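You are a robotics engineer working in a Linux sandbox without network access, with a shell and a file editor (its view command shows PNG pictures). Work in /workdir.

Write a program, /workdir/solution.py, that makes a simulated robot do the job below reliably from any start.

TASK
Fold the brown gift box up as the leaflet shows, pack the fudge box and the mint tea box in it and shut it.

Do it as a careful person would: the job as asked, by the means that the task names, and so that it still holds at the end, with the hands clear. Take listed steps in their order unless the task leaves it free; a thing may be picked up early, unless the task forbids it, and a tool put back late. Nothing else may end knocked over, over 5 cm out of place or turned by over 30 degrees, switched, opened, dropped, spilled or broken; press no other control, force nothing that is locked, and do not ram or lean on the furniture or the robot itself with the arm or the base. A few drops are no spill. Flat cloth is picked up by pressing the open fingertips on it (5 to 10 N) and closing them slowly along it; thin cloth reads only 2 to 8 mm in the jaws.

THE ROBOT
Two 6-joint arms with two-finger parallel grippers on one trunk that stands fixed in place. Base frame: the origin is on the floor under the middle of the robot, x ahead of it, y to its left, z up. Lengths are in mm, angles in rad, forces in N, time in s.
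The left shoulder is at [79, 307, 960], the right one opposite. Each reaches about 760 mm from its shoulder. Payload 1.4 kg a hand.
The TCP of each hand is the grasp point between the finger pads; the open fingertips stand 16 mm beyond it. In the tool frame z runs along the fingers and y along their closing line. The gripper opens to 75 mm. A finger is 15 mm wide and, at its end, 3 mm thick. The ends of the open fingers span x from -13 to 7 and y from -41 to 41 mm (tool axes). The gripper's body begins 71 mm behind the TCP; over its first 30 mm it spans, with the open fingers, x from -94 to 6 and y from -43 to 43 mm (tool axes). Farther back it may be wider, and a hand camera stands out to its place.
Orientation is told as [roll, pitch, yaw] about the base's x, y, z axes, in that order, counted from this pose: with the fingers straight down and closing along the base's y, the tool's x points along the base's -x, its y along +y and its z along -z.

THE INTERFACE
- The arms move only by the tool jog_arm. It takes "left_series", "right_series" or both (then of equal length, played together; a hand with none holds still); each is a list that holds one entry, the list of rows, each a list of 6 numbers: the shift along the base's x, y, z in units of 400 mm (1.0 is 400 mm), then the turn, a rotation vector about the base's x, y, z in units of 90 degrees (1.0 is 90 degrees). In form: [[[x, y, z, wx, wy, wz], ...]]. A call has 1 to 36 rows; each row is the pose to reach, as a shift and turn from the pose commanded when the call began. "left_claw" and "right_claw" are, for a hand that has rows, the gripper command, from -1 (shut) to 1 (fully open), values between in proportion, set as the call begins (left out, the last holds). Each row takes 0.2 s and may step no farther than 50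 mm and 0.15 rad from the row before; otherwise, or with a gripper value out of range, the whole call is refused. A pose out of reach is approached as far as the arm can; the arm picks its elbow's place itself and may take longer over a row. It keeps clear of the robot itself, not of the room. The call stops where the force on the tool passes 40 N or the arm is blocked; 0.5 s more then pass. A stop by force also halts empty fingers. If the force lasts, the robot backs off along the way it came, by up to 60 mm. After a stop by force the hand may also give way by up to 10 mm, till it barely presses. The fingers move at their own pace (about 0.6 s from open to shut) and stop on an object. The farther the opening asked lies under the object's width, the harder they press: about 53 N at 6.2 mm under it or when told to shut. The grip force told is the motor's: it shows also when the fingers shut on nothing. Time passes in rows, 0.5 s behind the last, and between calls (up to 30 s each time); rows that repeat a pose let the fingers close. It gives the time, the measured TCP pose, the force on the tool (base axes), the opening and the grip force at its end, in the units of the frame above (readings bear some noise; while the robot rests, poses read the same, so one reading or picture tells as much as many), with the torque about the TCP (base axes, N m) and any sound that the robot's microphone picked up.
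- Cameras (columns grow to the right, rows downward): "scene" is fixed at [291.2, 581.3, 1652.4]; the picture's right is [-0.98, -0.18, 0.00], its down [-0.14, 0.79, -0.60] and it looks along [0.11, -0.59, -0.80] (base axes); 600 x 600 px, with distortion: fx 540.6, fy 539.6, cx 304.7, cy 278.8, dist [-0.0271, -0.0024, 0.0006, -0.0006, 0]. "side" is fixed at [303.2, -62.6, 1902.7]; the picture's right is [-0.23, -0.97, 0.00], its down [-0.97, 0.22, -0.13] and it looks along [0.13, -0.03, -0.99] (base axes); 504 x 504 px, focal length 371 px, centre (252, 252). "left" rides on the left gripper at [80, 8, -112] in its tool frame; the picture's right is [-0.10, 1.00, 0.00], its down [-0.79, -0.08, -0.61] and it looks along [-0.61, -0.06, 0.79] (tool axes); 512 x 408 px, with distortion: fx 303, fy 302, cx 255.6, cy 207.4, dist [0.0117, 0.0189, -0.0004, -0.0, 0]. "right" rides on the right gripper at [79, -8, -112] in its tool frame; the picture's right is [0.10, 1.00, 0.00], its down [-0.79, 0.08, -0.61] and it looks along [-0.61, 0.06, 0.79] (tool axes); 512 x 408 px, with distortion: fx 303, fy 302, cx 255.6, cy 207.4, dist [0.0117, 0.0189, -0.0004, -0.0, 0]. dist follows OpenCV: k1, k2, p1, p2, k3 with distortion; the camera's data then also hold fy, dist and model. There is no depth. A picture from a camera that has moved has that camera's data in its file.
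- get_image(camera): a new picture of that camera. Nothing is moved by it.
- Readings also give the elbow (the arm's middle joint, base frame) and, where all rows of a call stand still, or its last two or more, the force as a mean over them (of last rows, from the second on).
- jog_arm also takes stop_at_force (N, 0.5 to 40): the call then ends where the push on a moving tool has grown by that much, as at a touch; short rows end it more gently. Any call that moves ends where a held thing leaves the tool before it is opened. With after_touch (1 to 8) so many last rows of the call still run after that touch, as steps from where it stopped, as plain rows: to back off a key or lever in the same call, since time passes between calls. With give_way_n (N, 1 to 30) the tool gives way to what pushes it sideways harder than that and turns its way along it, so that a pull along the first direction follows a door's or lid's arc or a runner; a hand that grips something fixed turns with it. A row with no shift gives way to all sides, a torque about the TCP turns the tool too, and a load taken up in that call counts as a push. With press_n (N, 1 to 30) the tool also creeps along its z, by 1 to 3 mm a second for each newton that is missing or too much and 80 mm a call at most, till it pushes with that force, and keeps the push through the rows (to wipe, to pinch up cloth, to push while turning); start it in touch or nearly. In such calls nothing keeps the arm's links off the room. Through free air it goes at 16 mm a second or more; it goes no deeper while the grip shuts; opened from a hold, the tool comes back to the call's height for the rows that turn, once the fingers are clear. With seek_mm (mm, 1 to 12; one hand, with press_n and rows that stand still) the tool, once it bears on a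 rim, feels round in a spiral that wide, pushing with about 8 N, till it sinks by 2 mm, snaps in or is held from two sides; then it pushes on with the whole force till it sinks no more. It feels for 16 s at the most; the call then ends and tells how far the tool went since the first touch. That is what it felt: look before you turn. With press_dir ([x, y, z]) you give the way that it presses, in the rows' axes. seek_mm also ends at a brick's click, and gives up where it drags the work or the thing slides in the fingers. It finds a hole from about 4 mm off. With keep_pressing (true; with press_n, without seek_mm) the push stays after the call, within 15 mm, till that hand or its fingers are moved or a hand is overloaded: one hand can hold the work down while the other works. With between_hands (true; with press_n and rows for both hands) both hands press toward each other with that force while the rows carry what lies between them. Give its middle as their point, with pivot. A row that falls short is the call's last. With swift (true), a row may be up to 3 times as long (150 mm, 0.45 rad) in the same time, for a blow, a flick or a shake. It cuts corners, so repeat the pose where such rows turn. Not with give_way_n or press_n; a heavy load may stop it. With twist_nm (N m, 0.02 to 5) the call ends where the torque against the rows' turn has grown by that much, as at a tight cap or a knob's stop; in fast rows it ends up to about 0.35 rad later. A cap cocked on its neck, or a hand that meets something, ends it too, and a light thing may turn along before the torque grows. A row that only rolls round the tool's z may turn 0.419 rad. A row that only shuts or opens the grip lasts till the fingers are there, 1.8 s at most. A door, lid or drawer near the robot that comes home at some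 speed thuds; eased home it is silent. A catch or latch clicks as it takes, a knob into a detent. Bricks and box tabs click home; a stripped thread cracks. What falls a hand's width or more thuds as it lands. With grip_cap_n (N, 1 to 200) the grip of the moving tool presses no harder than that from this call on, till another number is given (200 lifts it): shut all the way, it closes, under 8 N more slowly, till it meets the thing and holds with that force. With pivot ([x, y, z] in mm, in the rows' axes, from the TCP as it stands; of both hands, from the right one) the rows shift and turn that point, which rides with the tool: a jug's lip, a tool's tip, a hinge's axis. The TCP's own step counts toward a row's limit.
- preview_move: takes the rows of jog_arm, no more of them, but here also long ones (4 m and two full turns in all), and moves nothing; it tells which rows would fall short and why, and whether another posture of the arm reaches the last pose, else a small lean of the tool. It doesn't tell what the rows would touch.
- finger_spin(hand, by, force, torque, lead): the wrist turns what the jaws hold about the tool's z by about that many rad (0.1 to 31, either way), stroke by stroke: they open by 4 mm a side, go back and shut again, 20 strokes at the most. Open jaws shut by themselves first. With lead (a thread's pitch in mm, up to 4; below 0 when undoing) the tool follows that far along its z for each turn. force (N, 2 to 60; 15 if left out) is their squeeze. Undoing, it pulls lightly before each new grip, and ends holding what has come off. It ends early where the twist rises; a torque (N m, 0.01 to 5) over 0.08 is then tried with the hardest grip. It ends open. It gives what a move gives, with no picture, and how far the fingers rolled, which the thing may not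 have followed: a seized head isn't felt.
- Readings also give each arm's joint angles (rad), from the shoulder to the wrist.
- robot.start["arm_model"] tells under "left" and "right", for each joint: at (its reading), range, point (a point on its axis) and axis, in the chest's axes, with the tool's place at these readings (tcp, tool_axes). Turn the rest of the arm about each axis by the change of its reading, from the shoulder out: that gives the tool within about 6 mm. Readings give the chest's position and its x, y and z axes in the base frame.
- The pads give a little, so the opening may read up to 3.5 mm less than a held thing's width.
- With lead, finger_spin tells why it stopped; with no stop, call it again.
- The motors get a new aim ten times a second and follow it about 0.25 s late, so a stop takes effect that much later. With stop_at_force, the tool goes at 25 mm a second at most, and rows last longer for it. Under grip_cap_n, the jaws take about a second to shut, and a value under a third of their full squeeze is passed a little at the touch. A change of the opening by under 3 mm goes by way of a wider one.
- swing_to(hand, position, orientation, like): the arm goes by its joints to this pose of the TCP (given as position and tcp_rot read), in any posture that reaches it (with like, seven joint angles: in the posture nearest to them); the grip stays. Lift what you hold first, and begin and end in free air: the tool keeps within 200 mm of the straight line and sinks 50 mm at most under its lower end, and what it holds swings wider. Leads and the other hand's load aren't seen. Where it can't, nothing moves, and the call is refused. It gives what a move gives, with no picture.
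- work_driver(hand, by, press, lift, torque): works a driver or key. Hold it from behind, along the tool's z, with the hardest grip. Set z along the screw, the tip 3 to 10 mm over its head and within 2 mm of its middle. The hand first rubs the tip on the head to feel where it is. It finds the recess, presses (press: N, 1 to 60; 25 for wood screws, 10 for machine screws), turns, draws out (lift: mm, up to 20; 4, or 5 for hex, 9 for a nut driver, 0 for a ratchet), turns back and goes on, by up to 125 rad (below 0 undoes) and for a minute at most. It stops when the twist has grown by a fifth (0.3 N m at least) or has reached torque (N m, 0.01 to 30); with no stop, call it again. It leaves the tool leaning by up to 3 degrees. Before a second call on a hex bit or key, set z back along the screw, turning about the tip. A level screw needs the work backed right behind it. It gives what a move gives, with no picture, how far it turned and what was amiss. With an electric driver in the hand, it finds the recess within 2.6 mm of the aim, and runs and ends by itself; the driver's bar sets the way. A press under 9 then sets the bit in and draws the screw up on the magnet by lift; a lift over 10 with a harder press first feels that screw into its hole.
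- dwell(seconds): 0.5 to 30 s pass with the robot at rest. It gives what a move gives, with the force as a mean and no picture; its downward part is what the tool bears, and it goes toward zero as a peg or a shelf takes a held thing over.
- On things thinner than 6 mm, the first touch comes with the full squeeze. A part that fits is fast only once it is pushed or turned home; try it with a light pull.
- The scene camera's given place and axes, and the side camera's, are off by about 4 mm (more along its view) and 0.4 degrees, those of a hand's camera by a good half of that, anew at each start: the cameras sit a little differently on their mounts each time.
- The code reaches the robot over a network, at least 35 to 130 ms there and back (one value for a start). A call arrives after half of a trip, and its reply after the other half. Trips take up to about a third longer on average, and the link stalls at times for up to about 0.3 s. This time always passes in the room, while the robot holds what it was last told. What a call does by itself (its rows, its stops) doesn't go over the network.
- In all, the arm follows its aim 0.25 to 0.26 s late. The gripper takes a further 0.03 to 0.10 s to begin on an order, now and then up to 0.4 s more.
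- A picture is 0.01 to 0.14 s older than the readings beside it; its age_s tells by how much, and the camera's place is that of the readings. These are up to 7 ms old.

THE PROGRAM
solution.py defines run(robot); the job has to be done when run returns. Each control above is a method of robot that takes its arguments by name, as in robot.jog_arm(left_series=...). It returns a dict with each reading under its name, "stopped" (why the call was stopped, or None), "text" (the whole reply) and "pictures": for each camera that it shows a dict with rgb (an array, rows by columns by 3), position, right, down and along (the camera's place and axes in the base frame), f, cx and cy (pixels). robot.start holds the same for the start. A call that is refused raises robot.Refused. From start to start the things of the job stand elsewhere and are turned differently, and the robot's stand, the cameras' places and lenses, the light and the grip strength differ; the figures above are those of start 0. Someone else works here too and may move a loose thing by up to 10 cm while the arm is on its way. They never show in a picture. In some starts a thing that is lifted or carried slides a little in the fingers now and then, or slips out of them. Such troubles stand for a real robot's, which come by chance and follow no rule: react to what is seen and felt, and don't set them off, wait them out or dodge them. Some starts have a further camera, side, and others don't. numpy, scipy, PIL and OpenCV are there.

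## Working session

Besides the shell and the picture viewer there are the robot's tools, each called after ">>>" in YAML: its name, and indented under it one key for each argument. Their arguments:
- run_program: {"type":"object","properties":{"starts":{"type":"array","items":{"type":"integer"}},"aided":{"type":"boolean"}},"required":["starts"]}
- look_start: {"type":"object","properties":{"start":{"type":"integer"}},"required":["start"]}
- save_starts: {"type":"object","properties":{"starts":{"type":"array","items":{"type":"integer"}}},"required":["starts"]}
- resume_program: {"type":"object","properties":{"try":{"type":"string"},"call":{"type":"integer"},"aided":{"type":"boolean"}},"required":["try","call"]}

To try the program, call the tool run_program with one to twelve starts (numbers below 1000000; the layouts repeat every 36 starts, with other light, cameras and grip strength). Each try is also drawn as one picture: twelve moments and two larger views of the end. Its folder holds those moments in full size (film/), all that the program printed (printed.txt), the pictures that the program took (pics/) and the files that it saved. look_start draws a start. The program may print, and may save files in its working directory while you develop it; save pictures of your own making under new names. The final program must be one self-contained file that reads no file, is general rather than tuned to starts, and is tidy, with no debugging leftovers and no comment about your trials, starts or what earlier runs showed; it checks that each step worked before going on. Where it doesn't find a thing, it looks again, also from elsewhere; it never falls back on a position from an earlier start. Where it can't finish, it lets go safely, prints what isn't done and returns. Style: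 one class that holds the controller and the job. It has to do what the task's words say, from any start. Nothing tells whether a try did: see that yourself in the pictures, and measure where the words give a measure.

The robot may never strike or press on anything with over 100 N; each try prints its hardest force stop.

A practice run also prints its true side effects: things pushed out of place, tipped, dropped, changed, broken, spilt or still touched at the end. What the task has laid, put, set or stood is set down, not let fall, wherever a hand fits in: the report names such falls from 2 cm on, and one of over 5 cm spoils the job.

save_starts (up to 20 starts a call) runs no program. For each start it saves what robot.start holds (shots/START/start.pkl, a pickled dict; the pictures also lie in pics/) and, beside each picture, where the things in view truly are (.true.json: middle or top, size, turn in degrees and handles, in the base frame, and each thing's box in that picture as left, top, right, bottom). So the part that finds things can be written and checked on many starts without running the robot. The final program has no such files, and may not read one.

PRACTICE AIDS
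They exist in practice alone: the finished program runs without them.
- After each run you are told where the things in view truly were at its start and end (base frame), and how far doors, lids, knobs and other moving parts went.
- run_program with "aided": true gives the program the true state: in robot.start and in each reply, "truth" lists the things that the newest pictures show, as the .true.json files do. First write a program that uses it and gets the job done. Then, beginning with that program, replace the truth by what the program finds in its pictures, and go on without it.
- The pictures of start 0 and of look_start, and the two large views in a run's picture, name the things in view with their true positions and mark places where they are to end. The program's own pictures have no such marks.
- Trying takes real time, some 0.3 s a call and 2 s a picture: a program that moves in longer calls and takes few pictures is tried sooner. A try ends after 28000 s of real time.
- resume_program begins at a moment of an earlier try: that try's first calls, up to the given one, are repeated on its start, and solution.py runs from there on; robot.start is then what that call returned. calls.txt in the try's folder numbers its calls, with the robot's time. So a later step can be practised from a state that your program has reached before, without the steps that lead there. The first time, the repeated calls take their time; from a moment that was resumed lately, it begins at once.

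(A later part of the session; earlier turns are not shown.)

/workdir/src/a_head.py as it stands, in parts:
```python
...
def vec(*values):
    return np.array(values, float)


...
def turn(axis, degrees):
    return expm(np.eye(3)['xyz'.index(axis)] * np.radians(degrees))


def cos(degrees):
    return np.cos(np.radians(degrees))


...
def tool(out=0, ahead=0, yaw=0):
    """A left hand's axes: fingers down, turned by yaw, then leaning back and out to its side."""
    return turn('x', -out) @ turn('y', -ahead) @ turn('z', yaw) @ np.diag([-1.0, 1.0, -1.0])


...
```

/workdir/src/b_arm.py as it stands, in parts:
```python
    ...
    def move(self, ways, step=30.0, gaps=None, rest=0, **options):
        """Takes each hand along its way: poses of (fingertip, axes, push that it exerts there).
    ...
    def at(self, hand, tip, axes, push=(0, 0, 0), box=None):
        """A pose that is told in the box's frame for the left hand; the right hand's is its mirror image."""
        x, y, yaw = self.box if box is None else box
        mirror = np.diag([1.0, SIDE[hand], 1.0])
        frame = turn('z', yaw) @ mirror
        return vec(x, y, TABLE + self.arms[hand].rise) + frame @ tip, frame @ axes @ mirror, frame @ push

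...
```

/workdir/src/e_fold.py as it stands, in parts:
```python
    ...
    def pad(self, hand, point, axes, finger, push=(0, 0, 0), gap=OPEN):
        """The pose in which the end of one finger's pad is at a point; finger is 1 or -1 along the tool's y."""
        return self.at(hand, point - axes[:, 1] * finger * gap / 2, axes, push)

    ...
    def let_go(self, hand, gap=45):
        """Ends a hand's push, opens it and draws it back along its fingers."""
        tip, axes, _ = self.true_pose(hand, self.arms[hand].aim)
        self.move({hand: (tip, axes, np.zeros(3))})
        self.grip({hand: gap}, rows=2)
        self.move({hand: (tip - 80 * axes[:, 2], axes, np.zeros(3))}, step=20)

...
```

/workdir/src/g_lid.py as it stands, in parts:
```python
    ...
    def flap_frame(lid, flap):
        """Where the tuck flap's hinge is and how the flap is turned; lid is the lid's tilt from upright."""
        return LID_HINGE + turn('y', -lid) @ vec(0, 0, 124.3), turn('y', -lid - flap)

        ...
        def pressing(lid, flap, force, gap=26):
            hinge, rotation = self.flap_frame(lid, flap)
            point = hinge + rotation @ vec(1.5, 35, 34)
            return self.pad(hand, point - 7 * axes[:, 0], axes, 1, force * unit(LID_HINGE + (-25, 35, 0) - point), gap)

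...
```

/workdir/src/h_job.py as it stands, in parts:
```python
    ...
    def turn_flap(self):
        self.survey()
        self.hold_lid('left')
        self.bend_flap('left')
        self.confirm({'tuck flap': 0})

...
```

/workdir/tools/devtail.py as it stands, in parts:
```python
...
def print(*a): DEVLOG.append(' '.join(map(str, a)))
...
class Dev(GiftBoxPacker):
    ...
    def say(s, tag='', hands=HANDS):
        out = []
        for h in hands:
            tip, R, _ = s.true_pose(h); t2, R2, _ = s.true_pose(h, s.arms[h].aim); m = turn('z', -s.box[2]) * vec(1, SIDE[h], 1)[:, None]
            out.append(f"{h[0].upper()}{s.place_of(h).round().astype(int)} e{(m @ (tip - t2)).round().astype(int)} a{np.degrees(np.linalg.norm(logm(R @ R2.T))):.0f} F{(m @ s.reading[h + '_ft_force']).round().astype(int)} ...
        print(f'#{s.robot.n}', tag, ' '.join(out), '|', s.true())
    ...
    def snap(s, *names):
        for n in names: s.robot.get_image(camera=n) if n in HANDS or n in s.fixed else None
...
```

```bash
cd /workdir && cat src/h_job.py src/f_pack.py; cat tools/devtail.py
```

```text
    # ------------------------------------------------------------------ the steps of the job

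    def survey(self, *hinges):
        """Parks both hands and finds the box again, wherever it has got to. Gives the pictures."""
        self.park()
        self.renew_command()
        box, angles = self.box, dict(self.angles)
        for place, wide in ((None, False), (None, True), (SURVEY[0], True), (SURVEY[1], True)):
            if place:
                self.hover(place)
            self.box, self.angles, views = box, dict(angles), self.look_at_table()
            if self.measure(*hinges, views=views, wide=wide) > 0.25:
                return views
        self.box, self.angles = box, angles
        raise RuntimeError('the gift box is not to be seen')

    def confirm(self, undone):
        """Checks that these hinges are folded, and no longer at the angles named."""
        views = self.survey()
        failed = {name: angle for name, angle in undone.items() if self.shows(views, name, angle) < -0.2}
        if failed:
            self.angles.update(failed)
            raise RuntimeError(f'not folded: {", ".join(failed)}')

    def place_box(self, hand, place):
        """Finds the box, and slides it by its front wall if it stands far from this place."""
        self.survey()
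        if (np.abs(self.box - place) > (14, 20, 6)).any():
            self.hold_front_wall(hand, place)
            self.let_go(hand)
            self.survey()

    def plan_slide(self):
        """The poses by which the blank gets past the leaflet to where both hands reach its front and back walls."""
        def clash(box):
            return (self.footprint(self.panels(box), 0) & leaflet).sum()

        def cost(way):
            return sum(np.linalg.norm(b - a) + sum(map(clash, np.linspace(a, b, 7)[1:]))
                       for a, b in zip([self.box] + way, way))

        leaflet = self.footprint(self.leaflet_faces()[:1], 15)
        goal = min(FIRST_PLACES, key=clash)
        ways = [[goal]]
        if abs(goal[2] - self.box[2]) > 50:
            ways += [[vec(x, y, self.box[2]), vec(x, y, goal[2]), goal] for x in (290, 320) for y in range(20, 201, 45)]
        way = min(ways, key=cost)
        return [pose for a, b in zip([self.box] + way, way) for pose in np.linspace(a, b, int(abs(b[2] - a[2]) / 45) + 2)[1:]]

    def free_spot(self, hand, name, area):
        """The place nearest to a small box that is outside this area, on the table and easy to reach."""
        def cost(spot):
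            outline = self.footprint([self.item_corners(name, spot)[[0, 2, 6, 4]]], 12)
            room = min(15, *(self.room(hand, self.grasp_pose(hand, spot, 30, back)) for back in (0, 70)))
            return 5 * (outline & area).sum() - 20 * room + np.linalg.norm(spot[:2] - self.items[name][:2]) / 5

        area = area | ~self.footprint([self.rectangle(*self.table)], 0)
        return min((vec(x, SIDE[hand] * y, 0) for x in (380, 420, 460, 500) for y in range(305, 506, 20)), key=cost)

    def make_room(self, way, views):
        """Lays the small boxes aside if the blank or the hands will pass where they lie."""
        poses = [pose for a, b in zip([self.box] + way, way) for pose in np.linspace(a, b, 5)]
        area = self.footprint([self.rectangle(*low) for low in LOW_WAYS]
                              + [panel for pose in poses for panel in self.panels(pose)], 12)
        for hand, name in zip(HANDS, ITEMS):
            for _ in range(3):
                self.find_item(name, views)
                if not (self.footprint([self.item_corners(name, self.items[name])[[0, 2, 6, 4]]], 0) & area).any():
                    break
                spot = self.free_spot(hand, name, area)
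                if np.linalg.norm(spot[:2] - self.items[name][:2]) < 15:
                    break
                self.store(hand, name, spot)
                views = self.survey()

    def lay_blank(self):
        for _ in range(4):
            views = self.survey()
            way = self.plan_slide()
            self.make_room(way, views)
            if (np.abs(self.box - way[-1]) < (12, 20, 5)).all():
                return
            self.drag(way[0])
            for pose in way[1:]:
                self.survey()
                self.drag(pose)
        raise RuntimeError('the blank did not get to its place')

    def stand_front_wall(self):
        self.angles['floor'] = 0
        self.lay_blank()
        if self.angles['front wall'] < 15:
            self.move({'left': self.at('left', (-95, -65, 80), tool(18, 0, -90))})
            self.pinch_up('left', (-64, -65), (-128.7, -65), tool(18, 0, -90))
            self.angles['front wall'] = 20
        if self.angles['back wall'] < 10:
            self.pinch_up('left', (64, 121), (125, 121), tool(0, 0, -90))
            self.angles['back wall'] = 15
        self.fold_front_wall()
        self.confirm({'front wall': 10})

    def stand_back_wall(self):
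        self.angles['floor'] = ROCKED
        self.survey()
        self.fold_back_wall()
        self.confirm({'back wall': 30})

    def start_side(self, hand):
        """Bends an inner wall up a little, so that a finger gets under it later."""
        self.place_box(OTHER[hand], LID_PLACE)
        self.move({hand: self.at(hand, (0, 205, 90), tool(0, 25, 0))})
        self.pinch_up(hand, (0, 175), (0, 238), tool(0, 25, 0), 48)
        self.angles[hand + ' inner wall'] = 20

    def fold_ears(self, hand):
        self.survey()
        self.hold_front_wall(OTHER[hand], SIDES_PLACE)
        for wall in ('back', 'front'):
            if self.angles[f'{hand} {wall} ear'] < 45:
                self.fold_ear(hand, wall)
        self.angles['back wall'] = 70
        self.let_go(OTHER[hand])
        self.confirm({f'{hand} {wall} ear': 0 for wall in ('back', 'front')})

    def stand_side(self, hand):
        self.survey()
        self.hold_front_wall(OTHER[hand], SIDES_PLACE)
        self.raise_side(hand)
        self.let_go(OTHER[hand])
        self.confirm({hand + ' outer wall': 10})

    def lock_side(self, hand):
        """Rolls a side wall over its ears and clicks it home. For the first side the back wall is held upright."""
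        other = OTHER[hand]
        if self.angles[other + ' inner wall'] < 90:
            self.place_box(other, SIDES_PLACE)
            self.hold_back_ear(other)
        else:
            self.survey()
            self.hold_front_wall(other, SIDES_PLACE + (5, 0, 0))
        self.roll_side(hand)
        self.let_go(other, 35)
        self.park(other)
        self.press_home(hand)

    def pack_item(self, hand, name):
        for _ in range(4):
            self.find_item(name, self.survey())
            grasp = self.choose_grasp(hand, self.items[name], (30,))
            if grasp:
                break
            self.store(hand, name, self.free_spot(hand, name, self.footprint(self.panels(), 120)))
        else:
            raise RuntimeError(f'the {name} cannot be gripped')
        self.pack(hand, name, *grasp)
        corners = self.look_inside(hand, name)
        if corners is None or corners[:, 0].min() < -58:
            raise RuntimeError(f'the {name} does not lie in its place')

    def turn_wing(self, hand):
        self.place_box(OTHER[hand], LID_PLACE)
        self.hold_lid(OTHER[hand])
        self.fold_wing(hand)
        self.park(hand)
        self.let_go(OTHER[hand])
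        self.confirm({hand + ' lid wing': 0})

    def turn_flap(self):
        self.survey()
        self.hold_lid('left')
        self.bend_flap('left')
        self.confirm({'tuck flap': 0})

    def shut_lid(self):
        self.survey()
        self.tuck_in('left')
        self.park()
        self.wait(5)
        self.confirm({'lid': 55})

    # ------------------------------------------------------------------ the job

    def steps(self):
        return [
            ('find the gift box', self.calibrate),
            ('lay the blank in reach', self.lay_blank),
            ('fold up the front wall', self.stand_front_wall),
            ('fold up the back wall', self.stand_back_wall),
            *((f'lift the {hand} side', self.start_side, hand) for hand in HANDS),
            *((f'fold in the {hand} ears', self.fold_ears, hand) for hand in HANDS),
            ('fold up the right side', self.stand_side, 'right'),
            ('lock the right side', self.lock_side, 'right'),
            ('fold up the left side', self.stand_side, 'left'),
            ('lock the left side', self.lock_side, 'left'),
            *((f'pack the {name}', self.pack_item, hand, name) for hand, name in zip(HANDS, ITEMS)),
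            *((f'fold in the {hand} lid wing', self.turn_wing, hand) for hand in HANDS),
            ('bend the tuck flap', self.turn_flap),
            ('shut the lid', self.shut_lid),
        ]

    def withdraw(self):
        """Lets go with both hands and parks them, whatever they were doing."""
        for hand in sorted(HANDS, key=lambda hand: -self.arms[hand].push[2]):
            self.arms[hand].bears = np.zeros(3)
            if self.place_of(hand)[1] < 290 or self.place_of(hand)[2] < 150:
                with suppress(RuntimeError):
                    self.let_go(hand, min(self.gap(hand) + 35, OPEN))
                with suppress(RuntimeError):
                    self.park(hand)
        with suppress(RuntimeError):
            self.hover(PARK, self.box[1])
        self.renew_command()

    def attempt(self, what, step, *arguments):
        """Tries a step up to three times. Gives whether it worked."""
        for _ in range(3):
            try:
                step(*arguments)
                return True
            except (RuntimeError, self.robot.Refused) as trouble:
                print(f'Trouble in the step "{what}": {trouble}.')
                self.withdraw()
        return False

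    def run(self):
        steps = self.steps()
        while steps and self.attempt(*steps[0]):
            steps.pop(0)
        print('Not done: ' + ', '.join(step[0] for step in steps) + '.' if steps else 'The gift box is packed and shut.')

    # ------------------------------------------------------------------ the small boxes

    def room(self, hand, pose):
        """How much room a hand has in this pose: to the trunk, the wall and the leaflet, and in its joints."""
        q = self.posture(hand, *pose[:2])
        if q is None:
            return -np.inf
        tip, axes, axis, point = self.chain(hand, q)
        balls = np.r_[tip + np.array([(80, 0, -128), (-15, 0, -100), (-70, 0, -90)]) @ axes.T,
                      [point[4] - 40 * axis[4], point[4] + 40 * axis[4]]]
        trunk = np.hypot(np.maximum(balls[:, 0] - 152, 0), balls[:, 2] - np.clip(balls[:, 2], *TRUNK)) - 15
        ahead, left, up = ((balls - (*self.leaflet[:2], TABLE)) @ turn('z', self.leaflet[2])).T
        leaflet = np.hypot(np.maximum(0.47 * up - 0.88 * ahead, 0), np.maximum(left, 0))
        limits = self.arms[hand].limits
        return min((np.min([trunk, leaflet, balls[:, 1] - self.table[2]], axis=0) - (20, 48, 48, 36, 36)).min(),
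                   2 * np.degrees(np.minimum(q - limits[:, 0], limits[:, 1] - q).min()) - 12, np.degrees(q[2]) - 30)

    def grasp_pose(self, hand, place, lean, back=0.0, height=9.0):
        axes = tool(0, lean, 0)
        return self.at(hand, vec(0, 0, height) - back * axes[:, 2], axes, box=place)

    def choose_grasp(self, hand, place, leans):
        """The way round and the lean with most room for gripping a small box across its width, or None."""
        grasps = [(vec(*place[:2], yaw), lean) for lean in leans for yaw in (place[2] + 90) % 180 + vec(-270, -90, 90)
                  if abs(yaw) < 115]
        rooms = [min(40, *(self.room(hand, self.grasp_pose(hand, *grasp, *off)) for off in ((0, 9), (70, 9), (70, 45))))
                 for grasp in grasps]
        return grasps[int(np.argmax(rooms))] if max(rooms, default=0) > 0 else None

    def find_item(self, name, views):
        """Looks for a small box in these pictures, and then with all cameras from one place after another."""
        for spot in [None] + SURVEY + [(450, 330, 230, 0, 25, 0), (330, 330, 230, 0, 0, 45)]:
            if spot:
                self.hover(spot)
                views = [self.look(camera) for camera in (*HANDS, *self.fixed)]
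            place = self.spot_item(name, views)
            if place is not None:
                self.items[name] = place
                if spot:
                    self.hover(PARK, self.box[1])
                return
        raise RuntimeError(f'the {name} is not to be seen')

    def pick(self, hand, name, place, lean, floor=0.0):
        """Looks at a small box from close by, grips it and lifts it a little."""
        self.swing({hand: self.grasp_pose(hand, place, lean, 70, 45)}, {hand: OPEN})
        for _ in range(3):
            self.move({hand: self.grasp_pose(hand, place, lean, 70)}, rest=1)
            before = place
            place, fit = self.fit_item(name, self.look(hand), lambda x: self.item_corners(name, x, floor), place, (16, 16, 8))
            self.trace(f'item {place} {fit:.2f}')
            if fit < 0.7:
                raise RuntimeError(f'the {name} is no longer where it was')
            self.items[name] = place
            if np.linalg.norm(place - before) < 15:
                break
        self.move({hand: [self.grasp_pose(hand, place, lean, back, 9 + floor) for back in (40, 0)]}, step=12, rest=1)
        self.grip({hand: 0}, rows=5, grip_cap_n=30)
        self.trace('gripped')
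        self.move({hand: self.grasp_pose(hand, place, lean, 0, 35 + floor)}, step=12, tries=1)
        self.check_grip(hand, name)

    def check_grip(self, hand, name):
        if abs(self.gap(hand) - ITEMS[name][1] + 1) > 5:
            raise RuntimeError(f'the {name} is not in the hand')

    def in_hand(self, hand, name, axes):
        """How far the middle of a held box's bottom lies from the fingertips, as its near end shows."""
        def corners(x):
            return view.tip + (CORNERS * ITEMS[name] + (x[0], 0, x[1] - 9)) @ axes @ view.tool.T

        self.check_grip(hand, name)
        view = self.look(hand)
        view.clear[int(self.project(view, view.tip)[0][1]) - 30:] = False
        x, fit = self.fit_item(name, view, corners, np.zeros(2), (6, 4))
        self.trace(f'in hand {x} {fit:.2f}')
        return vec(x[0], 0, x[1]) * (fit > 0.7) - (0, 0, 9)

    def set_down(self, hand, name, lean, frame, spots, floor=0.0):
        """Carries the held box by way of these spots in a frame, lowers it till it bears and lets go."""
        axes = tool(0, lean, 0)
        middle = self.in_hand(hand, name, axes)

        def pose(spot, press=0.0):
            return self.at(hand, spot - middle, axes, press * DOWN, frame)

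        goal = vec(*spots[-1][:2], floor)
        self.move({hand: [pose(vec(*spot)) for spot in spots] + [pose(goal + (0, 0, 12))]}, step=12, tries=1)
        self.check_grip(hand, name)
        self.move({hand: [pose(goal), pose(goal, 3)]}, step=4, rest=1, tries=1)
        self.trace('down')
        self.grip({hand: ITEMS[name][1] + 9}, grip_cap_n=200)
        self.move({hand: [pose(goal), pose(goal + (-8, 0, 30)), pose(goal + (-25, 0, 100))]}, step=15)

    def store(self, hand, name, spot):
        """Lays a small box at a spot beside the work, lengthwise ahead."""
        leans = [lean for lean in (30, 15, 0, 45, -15) if self.room(hand, self.grasp_pose(hand, spot, lean)) > 0]
        grasp = self.choose_grasp(hand, self.items[name], leans)
        if grasp is None:
            self.draw_near(hand, name, spot)
            return
        self.pick(hand, name, *grasp)
        self.move({hand: self.grasp_pose(hand, spot, grasp[1], 0, 40)}, step=15, tries=1)
        self.set_down(hand, name, grasp[1], spot, [(0, 0, 25)])
        self.items[name] = spot

    def draw_near(self, hand, name, spot):
        """Slides a small box that is out of the grip's reach toward a spot, under a fingertip."""
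        start = self.items[name]
        way = unit(spot[:2] - start[:2])

        def pose(slid, height, press=0.0, trial=None):
            return self.touch(hand, vec(0, 0, height), axes if trial is None else trial, DOWN, press * DOWN,
                              box=(*start[:2] + slid * way, 0))

        axes = max((tool(10, 0, -90), tool(10, 25, -60), tool(15, 45, -30)),
                   key=lambda trial: self.room(hand, pose(0, 20, 0, trial)))
        self.move({hand: [pose(0, 90), pose(0, 32)]}, gaps={hand: 0})
        self.move({hand: [pose(0, 20), pose(0, 20, 6), pose(110, 20, 6), pose(110, 20), pose(110, 60)]}, step=10)
        self.items[name] = vec(*start[:2] + 100 * way, start[2])

    def look_inside(self, hand, name):
        """Where a small box lies in the gift box, in its frame, or None."""
        self.move({hand: self.at(hand, (-10, 25, 135), tool(5, 10, -90))}, gaps={hand: OPEN}, rest=1)
        view = self.look(hand)
        rim = np.array([(u, v, 67) for u in (-61, 61) for v in (-93, 93)])
        view.clear &= self.cover(view, rim @ turn('z', self.box[2]).T + (*self.box[:2], TABLE))
        place = self.spot_item(name, [view])
        if place is None:
            return None
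        self.items[name], fit = self.fit_item(name, view, lambda x: self.item_corners(name, x, 3), place, (8, 8, 6))
        self.trace(f'inside {self.items[name]} {fit:.2f}')
        return (self.item_corners(name, self.items[name]) - (*self.box[:2], TABLE)) @ turn('z', self.box[2])

    def pack(self, hand, name, place, lean):
        """Puts a small box into the gift box on this hand's side, against the back wall."""
        u = 65 - ITEMS[name][0] / 2
        self.pick(hand, name, place, lean)
        self.move({hand: [self.at(hand, (-20, 260, 50), tool(0, lean, 0)),
                          self.at(hand, (-20, 190, 95), tool(0, lean, 0))]}, step=20, tries=1)
        self.set_down(hand, name, lean, self.box, [(u - 20, 190, 86), (u - 15, 40, 88), (u, 40, 80), (u, 40, 50)], 3)

# ======== development harness
import pickle, base64, traceback, zlib
np.set_printoptions(suppress=True, precision=1, linewidth=200)
import builtins
DEVLOG = []
def print(*a): DEVLOG.append(' '.join(map(str, a)))
class Tap:
    def __init__(s, robot, n=0):
        s.r = robot; s.Refused = robot.Refused; s.start = robot.start; s.n = n; s.log = []; s.truth = {}; s.note(robot.start); s.job = None
    def note(s, rep):
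        for t in rep.get('truth') or []: s.truth[t['name'].replace('brown gift box ', '')] = t
    def __getattr__(s, name):
        def call(**kw):
            rep = getattr(s.r, name)(**kw); s.n += 1; s.note(rep)
            slim = dict(rep); slim['pictures'] = {k: {a: b for a, b in p.items() if a != 'rgb'} for k, p in (rep.get('pictures') or {}).items()}
            s.log.append((s.n, name, kw, slim, s.job.state() if name == 'get_image' else None))
            if name != 'get_image':
                extra = [l for l in rep['text'].split('\n') if l.strip() and not any(k in l for k in ('time_s', '_position', 'tcp_rot', 'ft_force', '_moment', 'finger_gap', 'gripper_force', 'joint angles', '_elbow', 'joints allow', 'chest ', 'stops so far', 'mean', 'head pan'))]
                if extra: print(f'   #{s.n} NOTE', str(extra)[:300])
            return rep
        return call
def short(n): return ''.join(w[0].upper() if w in HANDS else w[:2] for w in n.split())
class Dev(GiftBoxPacker):
    marks = {}; unsure = False; clicks = 0; fine = 0; only = ''
    def state(s): return pickle.dumps({k: v for k, v in s.__dict__.items() if k not in ('robot', 'reading', 'views')} | {'reading': {k: v for k, v in s.reading.items() if k not in ('pictures', 'truth', 'arm_model')}})
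    def mark(s, name):
        s.marks[name] = (s.robot.n, s.state(), dict(s.robot.truth)); print(f'== {name} call {s.robot.n} t={s.reading["time_s"]:.0f}', s.true())
    def true(s):
        T = s.robot.truth; b = T.get('brown gift box')
        return ' '.join(f"{short(n)}={t['now']:.{s.fine}f}" for n, t in sorted(T.items()) if 'now' in t and abs(t['now']) > 1.5 and re.search(s.only, n)) + (f" box{[int(x) for x in b['centre']]}{b['yaw'] + 90:.0f}/{b['tilt']}" if b else '')
    def say(s, tag='', hands=HANDS):
        out = []
        for h in hands:
            tip, R, _ = s.true_pose(h); t2, R2, _ = s.true_pose(h, s.arms[h].aim); m = turn('z', -s.box[2]) * vec(1, SIDE[h], 1)[:, None]
            out.append(f"{h[0].upper()}{s.place_of(h).round().astype(int)} e{(m @ (tip - t2)).round().astype(int)} a{np.degrees(np.linalg.norm(logm(R @ R2.T))):.0f} F{(m @ s.reading[h + '_ft_force']).round().astype(int)} g{s.gap(h):.1f}")
        print(f'#{s.robot.n}', tag, ' '.join(out), '|', s.true())
    def trace(s, tag): s.say(tag, [h for h in HANDS if s.arms[h].push[2] > -10 and s.place_of(h)[1] < 290] or HANDS)
    def measure(s, *hinges, **kw):
        b = s.box.copy(); sup = GiftBoxPacker.measure(s, *hinges, **kw)
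        print(f'#{s.robot.n} EST {sup:.2f} {s.box} d{s.box - b}', ' '.join(f'{short(n)}={s.angles[n]:.0f}' for n in hinges), '|', s.true()); return sup
    est = measure
    def shows(s, views, name, instead):
        v = GiftBoxPacker.shows(s, views, name, instead); t = s.robot.truth.get(name, {}).get('now')
        print(f'#{s.robot.n} SHOWS {name} {v:.2f} true {t}')
        if t is not None and (v < -0.2) != (abs(t - instead) < abs(t - s.angles[name])): SUMMARY.append(f'(shows {short(name)} {v:.2f} true {t:.0f})')
        return v if t is None or not TRUTH_CHECKS else 1.0 if abs(t - instead) > abs(t - s.angles[name]) else -1.0
    def items_true(s): return ' '.join(f"{n[0]}{[int(x) for x in t['centre']]}{t['yaw']:.0f}/{t['tilt']}" for n in ITEMS for t in [s.robot.truth.get(n)] if t)
    def attempt(s, what, step, *a):
        def logged(*a):
            try: step(*a)
            except Exception as e:
                where = '<'.join([f.name for f in traceback.extract_tb(e.__traceback__) if f.name not in ('logged', 'move', 'play')][::-1][:3])
                SUMMARY.append(f'[{s.index} #{s.robot.n} {where}: {str(e)[:90]}]'); s.say('FAIL ' + where); s.fails += 1
                if s.fails >= MAX_FAILS: raise SystemError('enough')
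                raise
        s.index = [st[0] for st in s.steps()].index(what); s.mark(str(s.index)); print('   ', what, s.items_true())
        return GiftBoxPacker.attempt(s, what, logged, *a)
    fails = 0
    def run_from(s, first, last=99):
        for st in s.steps()[first:last]:
            if not s.attempt(*st): return SUMMARY.append('GAVE UP')
        s.mark('end'); SUMMARY.append('DONE')
    def snap(s, *names):
        for n in names: s.robot.get_image(camera=n) if n in HANDS or n in s.fixed else None
SUMMARY = []; VERBOSE = False; TRUTH_CHECKS = True; MAX_FAILS = 5
def run(robot):
    if RESUME:
        n, st, T = pickle.loads(zlib.decompress(base64.b64decode(RESUME[min(RESUME, key=lambda t: abs(t - robot.start['time_s']))])))
        g = Dev.__new__(Dev); g.__dict__.update(pickle.loads(st)); g.robot = Tap(robot, n); g.robot.truth = T | g.robot.truth
    else:
        g = Dev(Tap(robot))
    g.robot.job = g
    for a in g.arms.values(): a.__dict__.setdefault('rise', 0.0); a.__dict__.setdefault('bears', np.zeros(3))
    try: experiment(g)
    except Exception as e: print(traceback.format_exc()[-700:]); g.say('died'); SUMMARY.append('DIED ' + repr(e)[:80])
    finally:
        open('dev.txt', 'w').write('\n'.join(DEVLOG)); builtins.print('\n'.join(DEVLOG) if VERBOSE else ' '.join(SUMMARY))
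        pickle.dump(dict(log=g.robot.log, marks=g.marks, end=g.state()), open('log.pkl', 'wb'))
```

```bash
cd /workdir && ls; ls -d runs/* 2>/dev/null | tail -20; ls -d */055* 055* 2>/dev/null; cat tools/seg.py tools/show.py tools/build.py
```

```text
exp
pics
runs
shots
solution.py
src
start0
tools
v
runs/056_start14
runs/056_start15
runs/056_start22
runs/056_start23
runs/056_start28
runs/056_start3
runs/056_start31
runs/056_start5
runs/056_start6
runs/056_start9
runs/057_start0
runs/057_start14
runs/057_start22
runs/057_start23
runs/057_start3
runs/057_start6
runs/058_start0
runs/059_start3
runs/060_start14
runs/061_start14
runs/055_start14
"""seg.py RUN step regex width starts... : lines of a step from dev.txt"""
import os,sys,glob,re
run,step,rx,w=sys.argv[1:5]
for d in sorted(glob.glob(f'/workdir/runs/{run}_start*'),key=lambda d:int(d.split('start')[-1].split('_')[0])):
    s=d.split('start')[-1]
    if len(sys.argv)>5 and s not in sys.argv[5:]: continue
    cur=None; out=[]
    for l in open(d+'/dev.txt'):
        m=re.match(r'== (\w+) ',l)
        if m: cur=m[1]
        if cur and re.fullmatch(step,cur) and re.search(rx,l):
            l=re.sub(r'\(the readings.*|; the commanded.*','',l.strip()).replace("NOTE ['stopped in",'').replace('the force on the tool passed its limit','force')
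            l=re.sub(r' [LR]\[ *-?\d+ +(29\d|3\d\d) +1[789]\d\] e\[.*?\] a\d+ F\[.*?\] g[\d.]+','',l); l=re.sub(r'\[ +','[',re.sub(r' +',' ',l))
            if os.environ.get('K'): l=re.sub(r' (\w+)=-?[\d.]+',lambda m:m[0] if re.search(os.environ['K'],m[1]) else '',l)
            out.append(l[:int(w)])
    if out: print('--',s); print('\n'.join(out))
"""show.py RUN regex cols width [zoom] : logged pictures with the model drawn on"""
import sys,re; sys.path.insert(0,'/workdir/tools')
from chk import *
run=sys.argv[1]
if run=='last': run=sorted(glob.glob('/workdir/runs/*'))[-1].split('/')[-1]
L=loadlog(run); ims=[]; zoom=float(sys.argv[5]) if len(sys.argv)>5 else 1; ov=len(sys.argv)<7
E=[e for e in L['log'] if e[1]=='get_image']
for i,e in enumerate(E):
    if not re.search(sys.argv[2],f"{e[0]}_{e[2]['camera']}"): continue
    g,v=viewof(e); im=v.rgb[...,::-1].copy(); im=(255*(im/255.)**.8).astype(np.uint8); k=2
    im=cv2.resize(im,None,fx=k,fy=k,interpolation=cv2.INTER_CUBIC)
    nxt=next((x for x in E[i+1:] if x[0]>e[0] and not all(y[1]=='get_image' for y in L['log'] if e[0]<=y[0]<=x[0])),None)
    if ov:
        for P in g.panels(level=3):
            q,d=g.project(v,P)
            if d.min()>10: cv2.polylines(im,[np.round((q*k+(k-1)/2)*8).astype(np.int32)],True,(255,255,0),1,cv2.LINE_AA,3)
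    H,W=im.shape[:2]
    c=(g.project(v,v.tip if v.name in S.HANDS else vec(g.box[0],g.box[1],780))[0]*k); w=W/zoom; h=w*.8
    x0=int(np.clip(c[0]-w/2,0,W-w)); y0=int(np.clip(c[1]-h/2,0,max(H-h,0))); im=im[y0:y0+int(h),x0:x0+int(w)]
    if v.name in S.HANDS: im=im[::-1,::-1]
    im=cv2.resize(im,(800,640)); cv2.putText(im,f'{e[0]} {v.name}',(6,30),0,1,(255,255,0),2); ims.append(im)
sheet(ims,int(sys.argv[3]),int(sys.argv[4])); print(run,len(ims))
"""build.py EXPERIMENT [RUN_DIR_PREFIX MARK]... -> solution.py (dev)"""
import sys,glob,pickle,zlib,base64,os
src=''.join(open(f).read() for f in sorted(glob.glob('/workdir/src/[a-y]_*.py')))
res={}
for run,mark in zip(sys.argv[2::2],sys.argv[3::2]):
    d=f'/workdir/runs/{run}'
    if not os.path.isdir(d): d=sorted(glob.glob(d+'*'))[0]
    m=pickle.load(open(d+'/log.pkl','rb'))['marks'][mark]
    t=pickle.loads(m[1])['reading']['time_s']
    res[t]=base64.b64encode(zlib.compress(pickle.dumps(m))).decode(); print('resume',d.split('/')[-1],'call',m[0],'t',t)
out=src+open('/workdir/tools/devtail.py').read()+f'\nRESUME = {res!r}\n'+open(f'/workdir/exp/{sys.argv[1]}.py').read()
compile(out,'s','exec'); open('/workdir/solution.py','w').write(out)
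```

```bash
cd /workdir && cut -c1-200 runs/055_start14/dev.txt; ls runs/055_start14 runs/055_start14/film
```

```text
runs/055_start14:
calls.txt
film
film.png
log.pkl
pics
printed.txt
solution.py

runs/055_start14/film:
00_724s.png
01_724s.png
02_764s.png
03_764s.png
04_764s.png
05_764s.png
06_775s.png
07_775s.png
08_775s.png
09_775s.png
10_775s.png
11_775s.pngcut: runs/055_start14/dev.txt: No such file or directory
```

```bash
cd /workdir && cut -c1-200 runs/055_start14/printed.txt; diff <(sed -n '/def flap_frame/,/def survey/p' runs/055_start14/solution.py) src/g_lid.py | cut -c1-200 | head -120
```

```text
#434 (-1, 46, 12) 75 0.0 L[ 76  18 237] e[2 0 1] a0 F[0 0 2] g75.3 | bawa=88 frwa=90 Lliwi=87 li=2 Rliwi=90 tufl=50 box[412, -3, 741]-1/0
#435 (7, 60, 6) 75 0.0 L[ 47  19 216] e[-1  1 -1] a1 F[2 0 1] g75.2 | bawa=89 frwa=90 Lliwi=87 li=10 Rliwi=90 tufl=62 box[412, -3, 741]-1/0
#436 (11, 80, 0) 75 0.1 L[ 32  20 193] e[-4  2 -1] a1 F[-3  1  3] g75.3 | bawa=91 frwa=90 Lliwi=87 li=14 Rliwi=90 tufl=80 box[412, -3, 741]-1/0
#437 (11, 95, -4) 47 1.1 L[ 20  17 178] e[-3 -1 -3] a1 F[-3  1  3] g47.2 | bawa=91 frwa=90 Lliwi=87 li=8 Rliwi=90 tufl=106 box[412, -3, 741]-1/0
#438 (12, 106, -7) 47 1.0 L[ 23  18 168] e[-1  0 -2] a1 F[-4  0  2] g47.2 | bawa=91 frwa=90 Lliwi=87 li=8 Rliwi=90 tufl=117 box[412, -3, 741]-1/0
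#439 (22, 112, -9) 50 1.8 L[ 13  16 156] e[ 1 -1  4] a1 F[0 2 5] g47.3 | bawa=91 frwa=90 Lliwi=87 li=14 Rliwi=90 tufl=122 box[412, -3, 741]-1/0
#440 (40, 112, 6) 52 2.9 L[ -8  16 134] e[ 2 -1  4] a1 F[3 1 6] g51.8 | bawa=91 frwa=90 Lliwi=87 li=32 Rliwi=90 tufl=123 box[412, -3, 741]-1/0
#441 (54, 112, 20) 52 2.4 L[-28  17 109] e[-5 -1  0] a1 F[0 1 6] g51.8 | bawa=91 frwa=90 Lliwi=88 li=53 Rliwi=90 tufl=119 box[412, -3, 741]-1/0
#442 (63, 112, 29) 52 3.0 L[-35  17  93] e[-6  0 -2] a1 F[ 1 -1  2] g51.8 | bawa=91 frwa=90 Lliwi=88 li=65 Rliwi=90 tufl=117 box[412, -3, 741]-1/0
#443 (70, 112, 34) 53 0.1 L[-38  17  80] e[-8  0 -3] a2 F[-3  2  8] g51.2 | bawa=91 frwa=90 Lliwi=89 li=74 Rliwi=90 tufl=115 box[412, -3, 741]-1/0
#445 taken L[-38  17  81] e[-8  0 -2] a2 F[-2  1  7] g51.2 R[-33  54  97] e[-4  4 -1] a2 F[-1  1  5] g0.0 | bawa=91 frwa=90 Lliwi=89 li=75 Rliwi=90 tufl=115 box[412, -4, 741]-1/0
#446 let go L[-59  61 130] e[ 2 -1  3] a1 F[ 2 -2  1] g59.3 R[-31  53  97] e[-3  2 -1] a1 F[0 1 3] g0.0 | bawa=91 frwa=86 Lliwi=89 li=74 Rliwi=90 tufl=99 box[415, -2, 741]-2/0
#447 shut L[-61  64 127] e[0 1 0] a0 F[ 2 -2  0] g59.3 R[-35  54  70] e[-1  3  0] a1 F[ 0  2 13] g0.0 | bawa=91 frwa=86 Lliwi=89 li=91 Rliwi=90 tufl=89 box[414, -2, 741]-2/0
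#449 off L[-61  65 127] e[-1  2  0] a0 F[ 2 -2  0] g59.3 R[-34  53 120] e[ 0  2 -3] a0 F[ 0  1 -1] g0.0 | bawa=91 frwa=86 Lliwi=89 li=91 Rliwi=90 tufl=89 box[414, -2, 741]-2/0
== tucked call 451 t=774 bawa=91 frwa=86 Lliwi=89 li=91 Rliwi=90 tufl=89 box[414, -2, 741]-2/0
0a1,4
> 
>     # ------------------------------------------------------------------ the lid
> 
>     @staticmethod
5,6c9,10
<     def flap_grip(self, hand, lid=-2.0, flap=0.0, press=0.0, pull=0.0, back=0.0):
<         """The pose of a hand that grips the tuck flap, presses toward the lid's hinge and pulls the lid forward."""
---
>     def flap_grip(self, hand, lid=-2.0, flap=0.0, press=0.0, back=0.0):
>         """The pose of a hand that grips the tuck flap and presses toward the lid's hinge."""
9,10c13
<         return self.at(hand, hinge + rotation @ vec(0, 35, 24) - back * axes[:, 2], axes,
<                        turn('y', -lid) @ vec(-pull, 0, -press))
---
>         return self.at(hand, hinge + rotation @ vec(0, 35, 40) - back * axes[:, 2], axes, turn('y', -lid) @ DOWN * press)
16a20
>         self.check_card(hand)
24,28c28,38
<     def crease_lid(self, hand):
<         """Creases the tuck flap that this hand grips and then the lid, but only so far that both keep their spring."""
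<         most = next((total for total in range(92, 70, -2)
<                      if self.solve(hand, *self.flap_grip(hand, 8, total - 5)[:2], self.arms[hand].aim) is not None), 70)
<         self.move({hand: [self.flap_grip(hand, 0.08 * total, 0.92 * total, 5) for total in np.linspace(0, most, 6)]},
---
>     def bend_flap(self, hand):
>         """Bends the tuck flap that this hand grips as far as the wrist goes, and presses it on with the upper finger."""
>         def pressing(lid, flap, force, gap=26):
>             hinge, rotation = self.flap_frame(lid, flap)
>             point = hinge + rotation @ vec(1.5, 35, 34)
>             return self.pad(hand, point - 7 * axes[:, 0], axes, 1, force * unit(LID_HINGE + (-25, 35, 0) - point), gap)
> 
>         most = next((total for total in range(88, 70, -2)
>                      if self.solve(hand, *self.flap_grip(hand, 8, total - 3)[:2], self.arms[hand].aim) is not None), 70)
>         axes = turn('y', -most) @ tool(55, 0, -90)
>         self.move({hand: [self.flap_grip(hand, 0.12 * total, 0.88 * total, 5) for total in np.linspace(0, most, 6)]},
30a41,47
>         self.check_card(hand)
>         self.move({hand: pressing(10, most - 4, 5, 10)}, gaps={hand: 10}, rest=1)
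>         self.trace('flap a')
>         self.move({hand: pressing(9, 90, 7)}, gaps={hand: 26}, rest=1)
>         self.trace('flap b')
>         self.move({hand: pressing(5, 104, 8.5)}, step=5, rest=1)
>         self.trace('flap c')
32,38c49,51
<         self.move({hand: [self.flap_grip(hand, lid, most - 1.28 * lid, 4, pull) for lid, pull in ((18, 1.5), (28, 3), (37, 3.5))]},
<                   step=12, rest=1)
<         self.trace('lid bent')
<         self.wait(3)
<         self.move({hand: self.flap_grip(hand, 15, 39)}, step=15)
<         self.angles.update({'lid': 16, 'tuck flap': 40})
<         self.let_go(hand)
---
>         self.move({hand: [pressing(4, 85, 4), pressing(2, 62, 0)]}, step=10)
>         self.angles.update({'lid': 0, 'tuck flap': 56})
>         self.let_go(hand, 50)
61c74
<         for stage in ((lid, flap, 12), (7, 60, 6, -0.8, 1.8), (11, 80, 0, 0, 3.6), (11, 95, -4, 0.8, 4.2), (12, 106, -7, 0.5, 4.2),
---
>         for stage in ((lid, flap, 10), (9, 68, 5, -0.5, 1.8), (13, 82, 0, 0.3, 3.4), (12, 95, -4, 0.8, 4.2), (12, 106, -7, 0.5, 4.2),
78,140c91
< 
< # ======== development harness
< import pickle, base64, traceback, zlib
< np.set_printoptions(suppress=True, precision=1, linewidth=200)
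< class Tap:
<     def __init__(s, robot, n=0):
<         s.r = robot; s.start = robot.start; s.n = n; s.log = []; s.truth = {}; s.note(robot.start); s.job = None
<     def note(s, rep):
<         for t in rep.get('truth') or []: s.truth[t['name'].replace('brown gift box ', '')] = t
<     def __getattr__(s, name):
<         def call(**kw):
<             rep = getattr(s.r, name)(**kw); s.n += 1; s.note(rep)
<             slim = dict(rep); slim['pictures'] = {k: {a: b for a, b in p.items() if a != 'rgb'} for k, p in (rep.get('pictures') or {}).items()}
<             s.log.append((s.n, name, kw, slim, s.job.state() if name == 'get_image' else None))
<             if name != 'get_image':
<                 extra = [l for l in rep['text'].split('\n') if l.strip() and not any(k in l for k in ('time_s', '_position', 'tcp_rot', 'ft_force', '_moment', 'finger_gap', 'gripper_force', 'joint a
<                 if extra: print(f'   #{s.n} NOTE', str(extra)[:300])
<             return rep
<         return call
< def short(n): return ''.join(w[0].upper() if w in HANDS else w[:2] for w in n.split())
< class Dev(GiftBoxPacker):
<     marks = {}; unsure = False; clicks = 0; fine = 0; only = ''
<     def state(s): return pickle.dumps({k: v for k, v in s.__dict__.items() if k not in ('robot', 'reading', 'views')} | {'reading': {k: v for k, v in s.reading.items() if k not in ('pictures', 'trut
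<     def mark(s, name):
<         s.marks[name] = (s.robot.n, s.state(), dict(s.robot.truth)); print(f'== {name} call {s.robot.n} t={s.reading["time_s"]:.0f}', s.true())
<     def true(s):
<         T = s.robot.truth; b = T.get('brown gift box')
<         return ' '.join(f"{short(n)}={t['now']:.{s.fine}f}" for n, t in sorted(T.items()) if 'now' in t and abs(t['now']) > 1.5 and re.search(s.only, n)) + (f" box{[int(x) for x in b['centre']]}{b['
<     def say(s, tag='', hands=HANDS):
<         out = []
<         for h in hands:
<             tip, R, _ = s.true_pose(h); t2, R2, _ = s.true_pose(h, s.arms[h].aim); m = turn('z', -s.box[2]) * vec(1, SIDE[h], 1)[:, None]
<             out.append(f"{h[0].upper()}{s.place_of(h).round().astype(int)} e{(m @ (tip - t2)).round().astype(int)} a{np.degrees(np.linalg.norm(logm(R @ R2.T))):.0f} F{(m @ s.reading[h + '_ft_force']
<         print(f'#{s.robot.n}', tag, ' '.join(out), '|', s.true())
<     def trace(s, tag): s.say(tag, [h for h in HANDS if s.arms[h].push[2] > -10 and s.place_of(h)[1] < 290] or HANDS)
<     def measure(s, *hinges, **kw):
<         b = s.box.copy(); sup = GiftBoxPacker.measure(s, *hinges, **kw)
<         print(f'#{s.robot.n} EST {sup:.2f} {s.box} d{s.box - b}', ' '.join(f'{short(n)}={s.angles[n]:.0f}' for n in hinges), '|', s.true()); return sup
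<     est = measure
<     def snap(s, *names):
<         for n in names: s.robot.get_image(camera=n) if n in HANDS or n in s.fixed else None
< def run(robot):
<     if RESUME:
<         n, st, T = pickle.loads(zlib.decompress(base64.b64decode(RESUME)))
<         g = Dev.__new__(Dev); g.__dict__.update(pickle.loads(st)); g.robot = Tap(robot, n); g.robot.truth = T | g.robot.truth
<     else:
<         g = Dev(Tap(robot))
<     g.robot.job = g
<     for a in g.arms.values(): a.__dict__.setdefault('rise', 0.0); a.__dict__.setdefault('bears', np.zeros(3))
<     try: experiment(g)
<     except Exception: print(traceback.format_exc()[-700:]); g.say('died')
<     finally:
<         pickle.dump(dict(log=g.robot.log, marks=g.marks, end=g.state()), open('log.pkl', 'wb'))
< 
< RESUME = 'eJzVe3lcjOv7f2mRFNllOyEq0q6ydQ/JIEUoQmqqyYxqpqaZVkuUFqYsTaioyJKltC9yuodKKxWyhEQkjiVLdGx9Z+a+n9HKOZ/zx+/1m5eXZ+Z5rue+39f7Wp9rpkDp6KtkCdHLIk1ywVZDCYlA6WiWITq1lafOlXGh+1KdeaK3Xk5UBpXHHcnguHv4
< def experiment(g):
<     Dev.only = 'lid|tuck|front wall|back wall'; Dev.fine = 0
<     g.angles['lid'] = -1; g.angles['tuck flap'] = 46
<     g.tuck_in('left')
```

View /workdir/runs/055_start14/film.png

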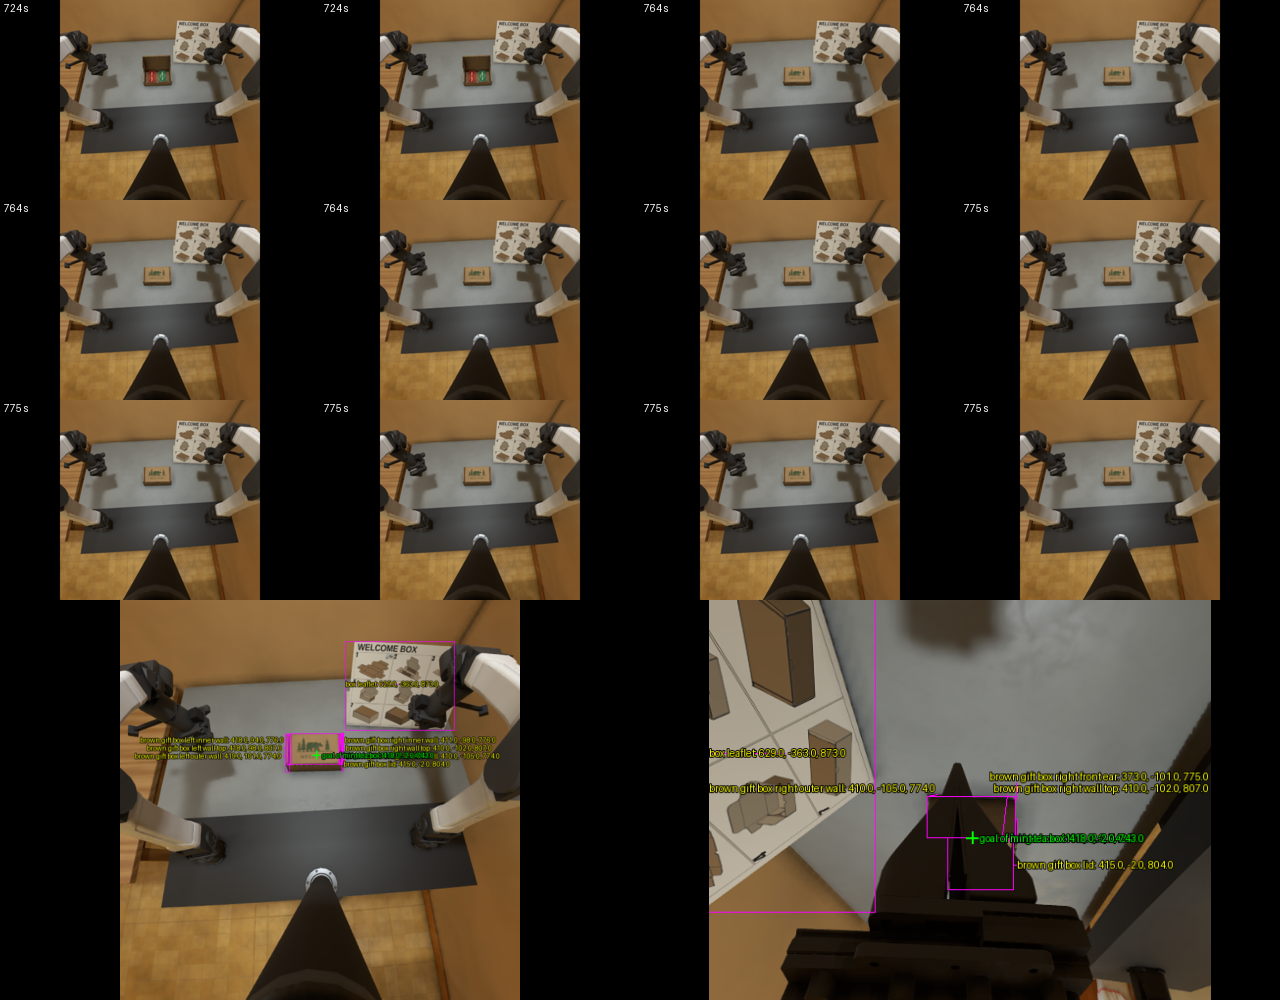

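```bash
cd /workdir && python3 - <<'E'
import sys; sys.path.insert(0,'tools'); from sub import *
sub('src/g_lid.py',"pressing(5, 104, 8.5)}, step=5","pressing(5, 102, 7.5)}, step=5","'tuck flap': 56})","'tuck flap': 62})")
E
cat > exp/lid.py <<'E'
def experiment(g):
    Dev.only = 'lid$|tuck|back wall'; Dev.fine = 0
    g.angles.update({'lid': 0, 'tuck flap': 0})
    g.let_go('left')
    g.turn_flap()
    hand = 'left'
    def astride(lid, flap, ahead, back=0.0, down=0.0, off=0.0):
        hinge, rotation = g.flap_frame(lid, flap)
        point, normal = hinge + rotation @ vec(1.5 + off, 22, 40), turn('y', -lid)[:, 0]
        axes = turn('y', -ahead) @ tool(np.interp(point[2], (130, 240), (40, 54)), 0, -90)
        gap = (1.5 + (hinge - point) @ normal) / cos(lid - ahead) if lid > 8 else 62
        return g.pad(hand, point - 6 * axes[:, 0] + err, axes, -1, (back, 0, -down), gap), gap
    for err in (vec(0, 0, 0), vec(-9, 0, 0), vec(9, 0, 0), vec(9, 0, 6), vec(-9, 0, -6)):
        print('ERR', err)
        g.move({hand: [g.at(hand, (40, 120, 275), tool(54, 14, -90))] + [astride(-2, 62, 10, off=off)[0] for off in (40,)]}, gaps={hand: 62})
        if not err.any(): g.snap('left')
        for st in ((-2, 62, 10), (1, 78, 5, 0, 1.2), (3, 92, 0, 0, 2.6), (3, 105, -5, 0.4, 3.6), (3, 115, -9, 0.8, 4.2), (12, 116, -9, 0.3, 4.3)):
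            pose, gap = astride(*st)
            g.move({hand: pose}, step=8, rest=1, gaps={hand: gap} if abs(gap - g.gap(hand)) > 3.2 else None); g.say(f'{st[:2]} {g.reading["left_gripper_force"]}', ['left'])
        if not err.any(): g.snap('left')
        g.move({hand: [astride(*st)[0] for st in ((3, 105, -5, 0, 2), (0, 70, 5), (-2, 62, 10, 0, 0, 40))]}, gaps={hand: 62}); g.say('off', ['left'])
E
python3 tools/build.py lid 047_start14 wings
```

```text
resume 047_start14 call 421 t 707.9Traceback (most recent call last):
  File "<stdin>", line 2, in <module>
  File "/workdir/tools/sub.py", line 2, in sub
    p='/workdir/src/'+p; s=open(p).read()
                           ~~~~^^^
FileNotFoundError: [Errno 2] No such file or directory: '/workdir/src/src/g_lid.py'
```

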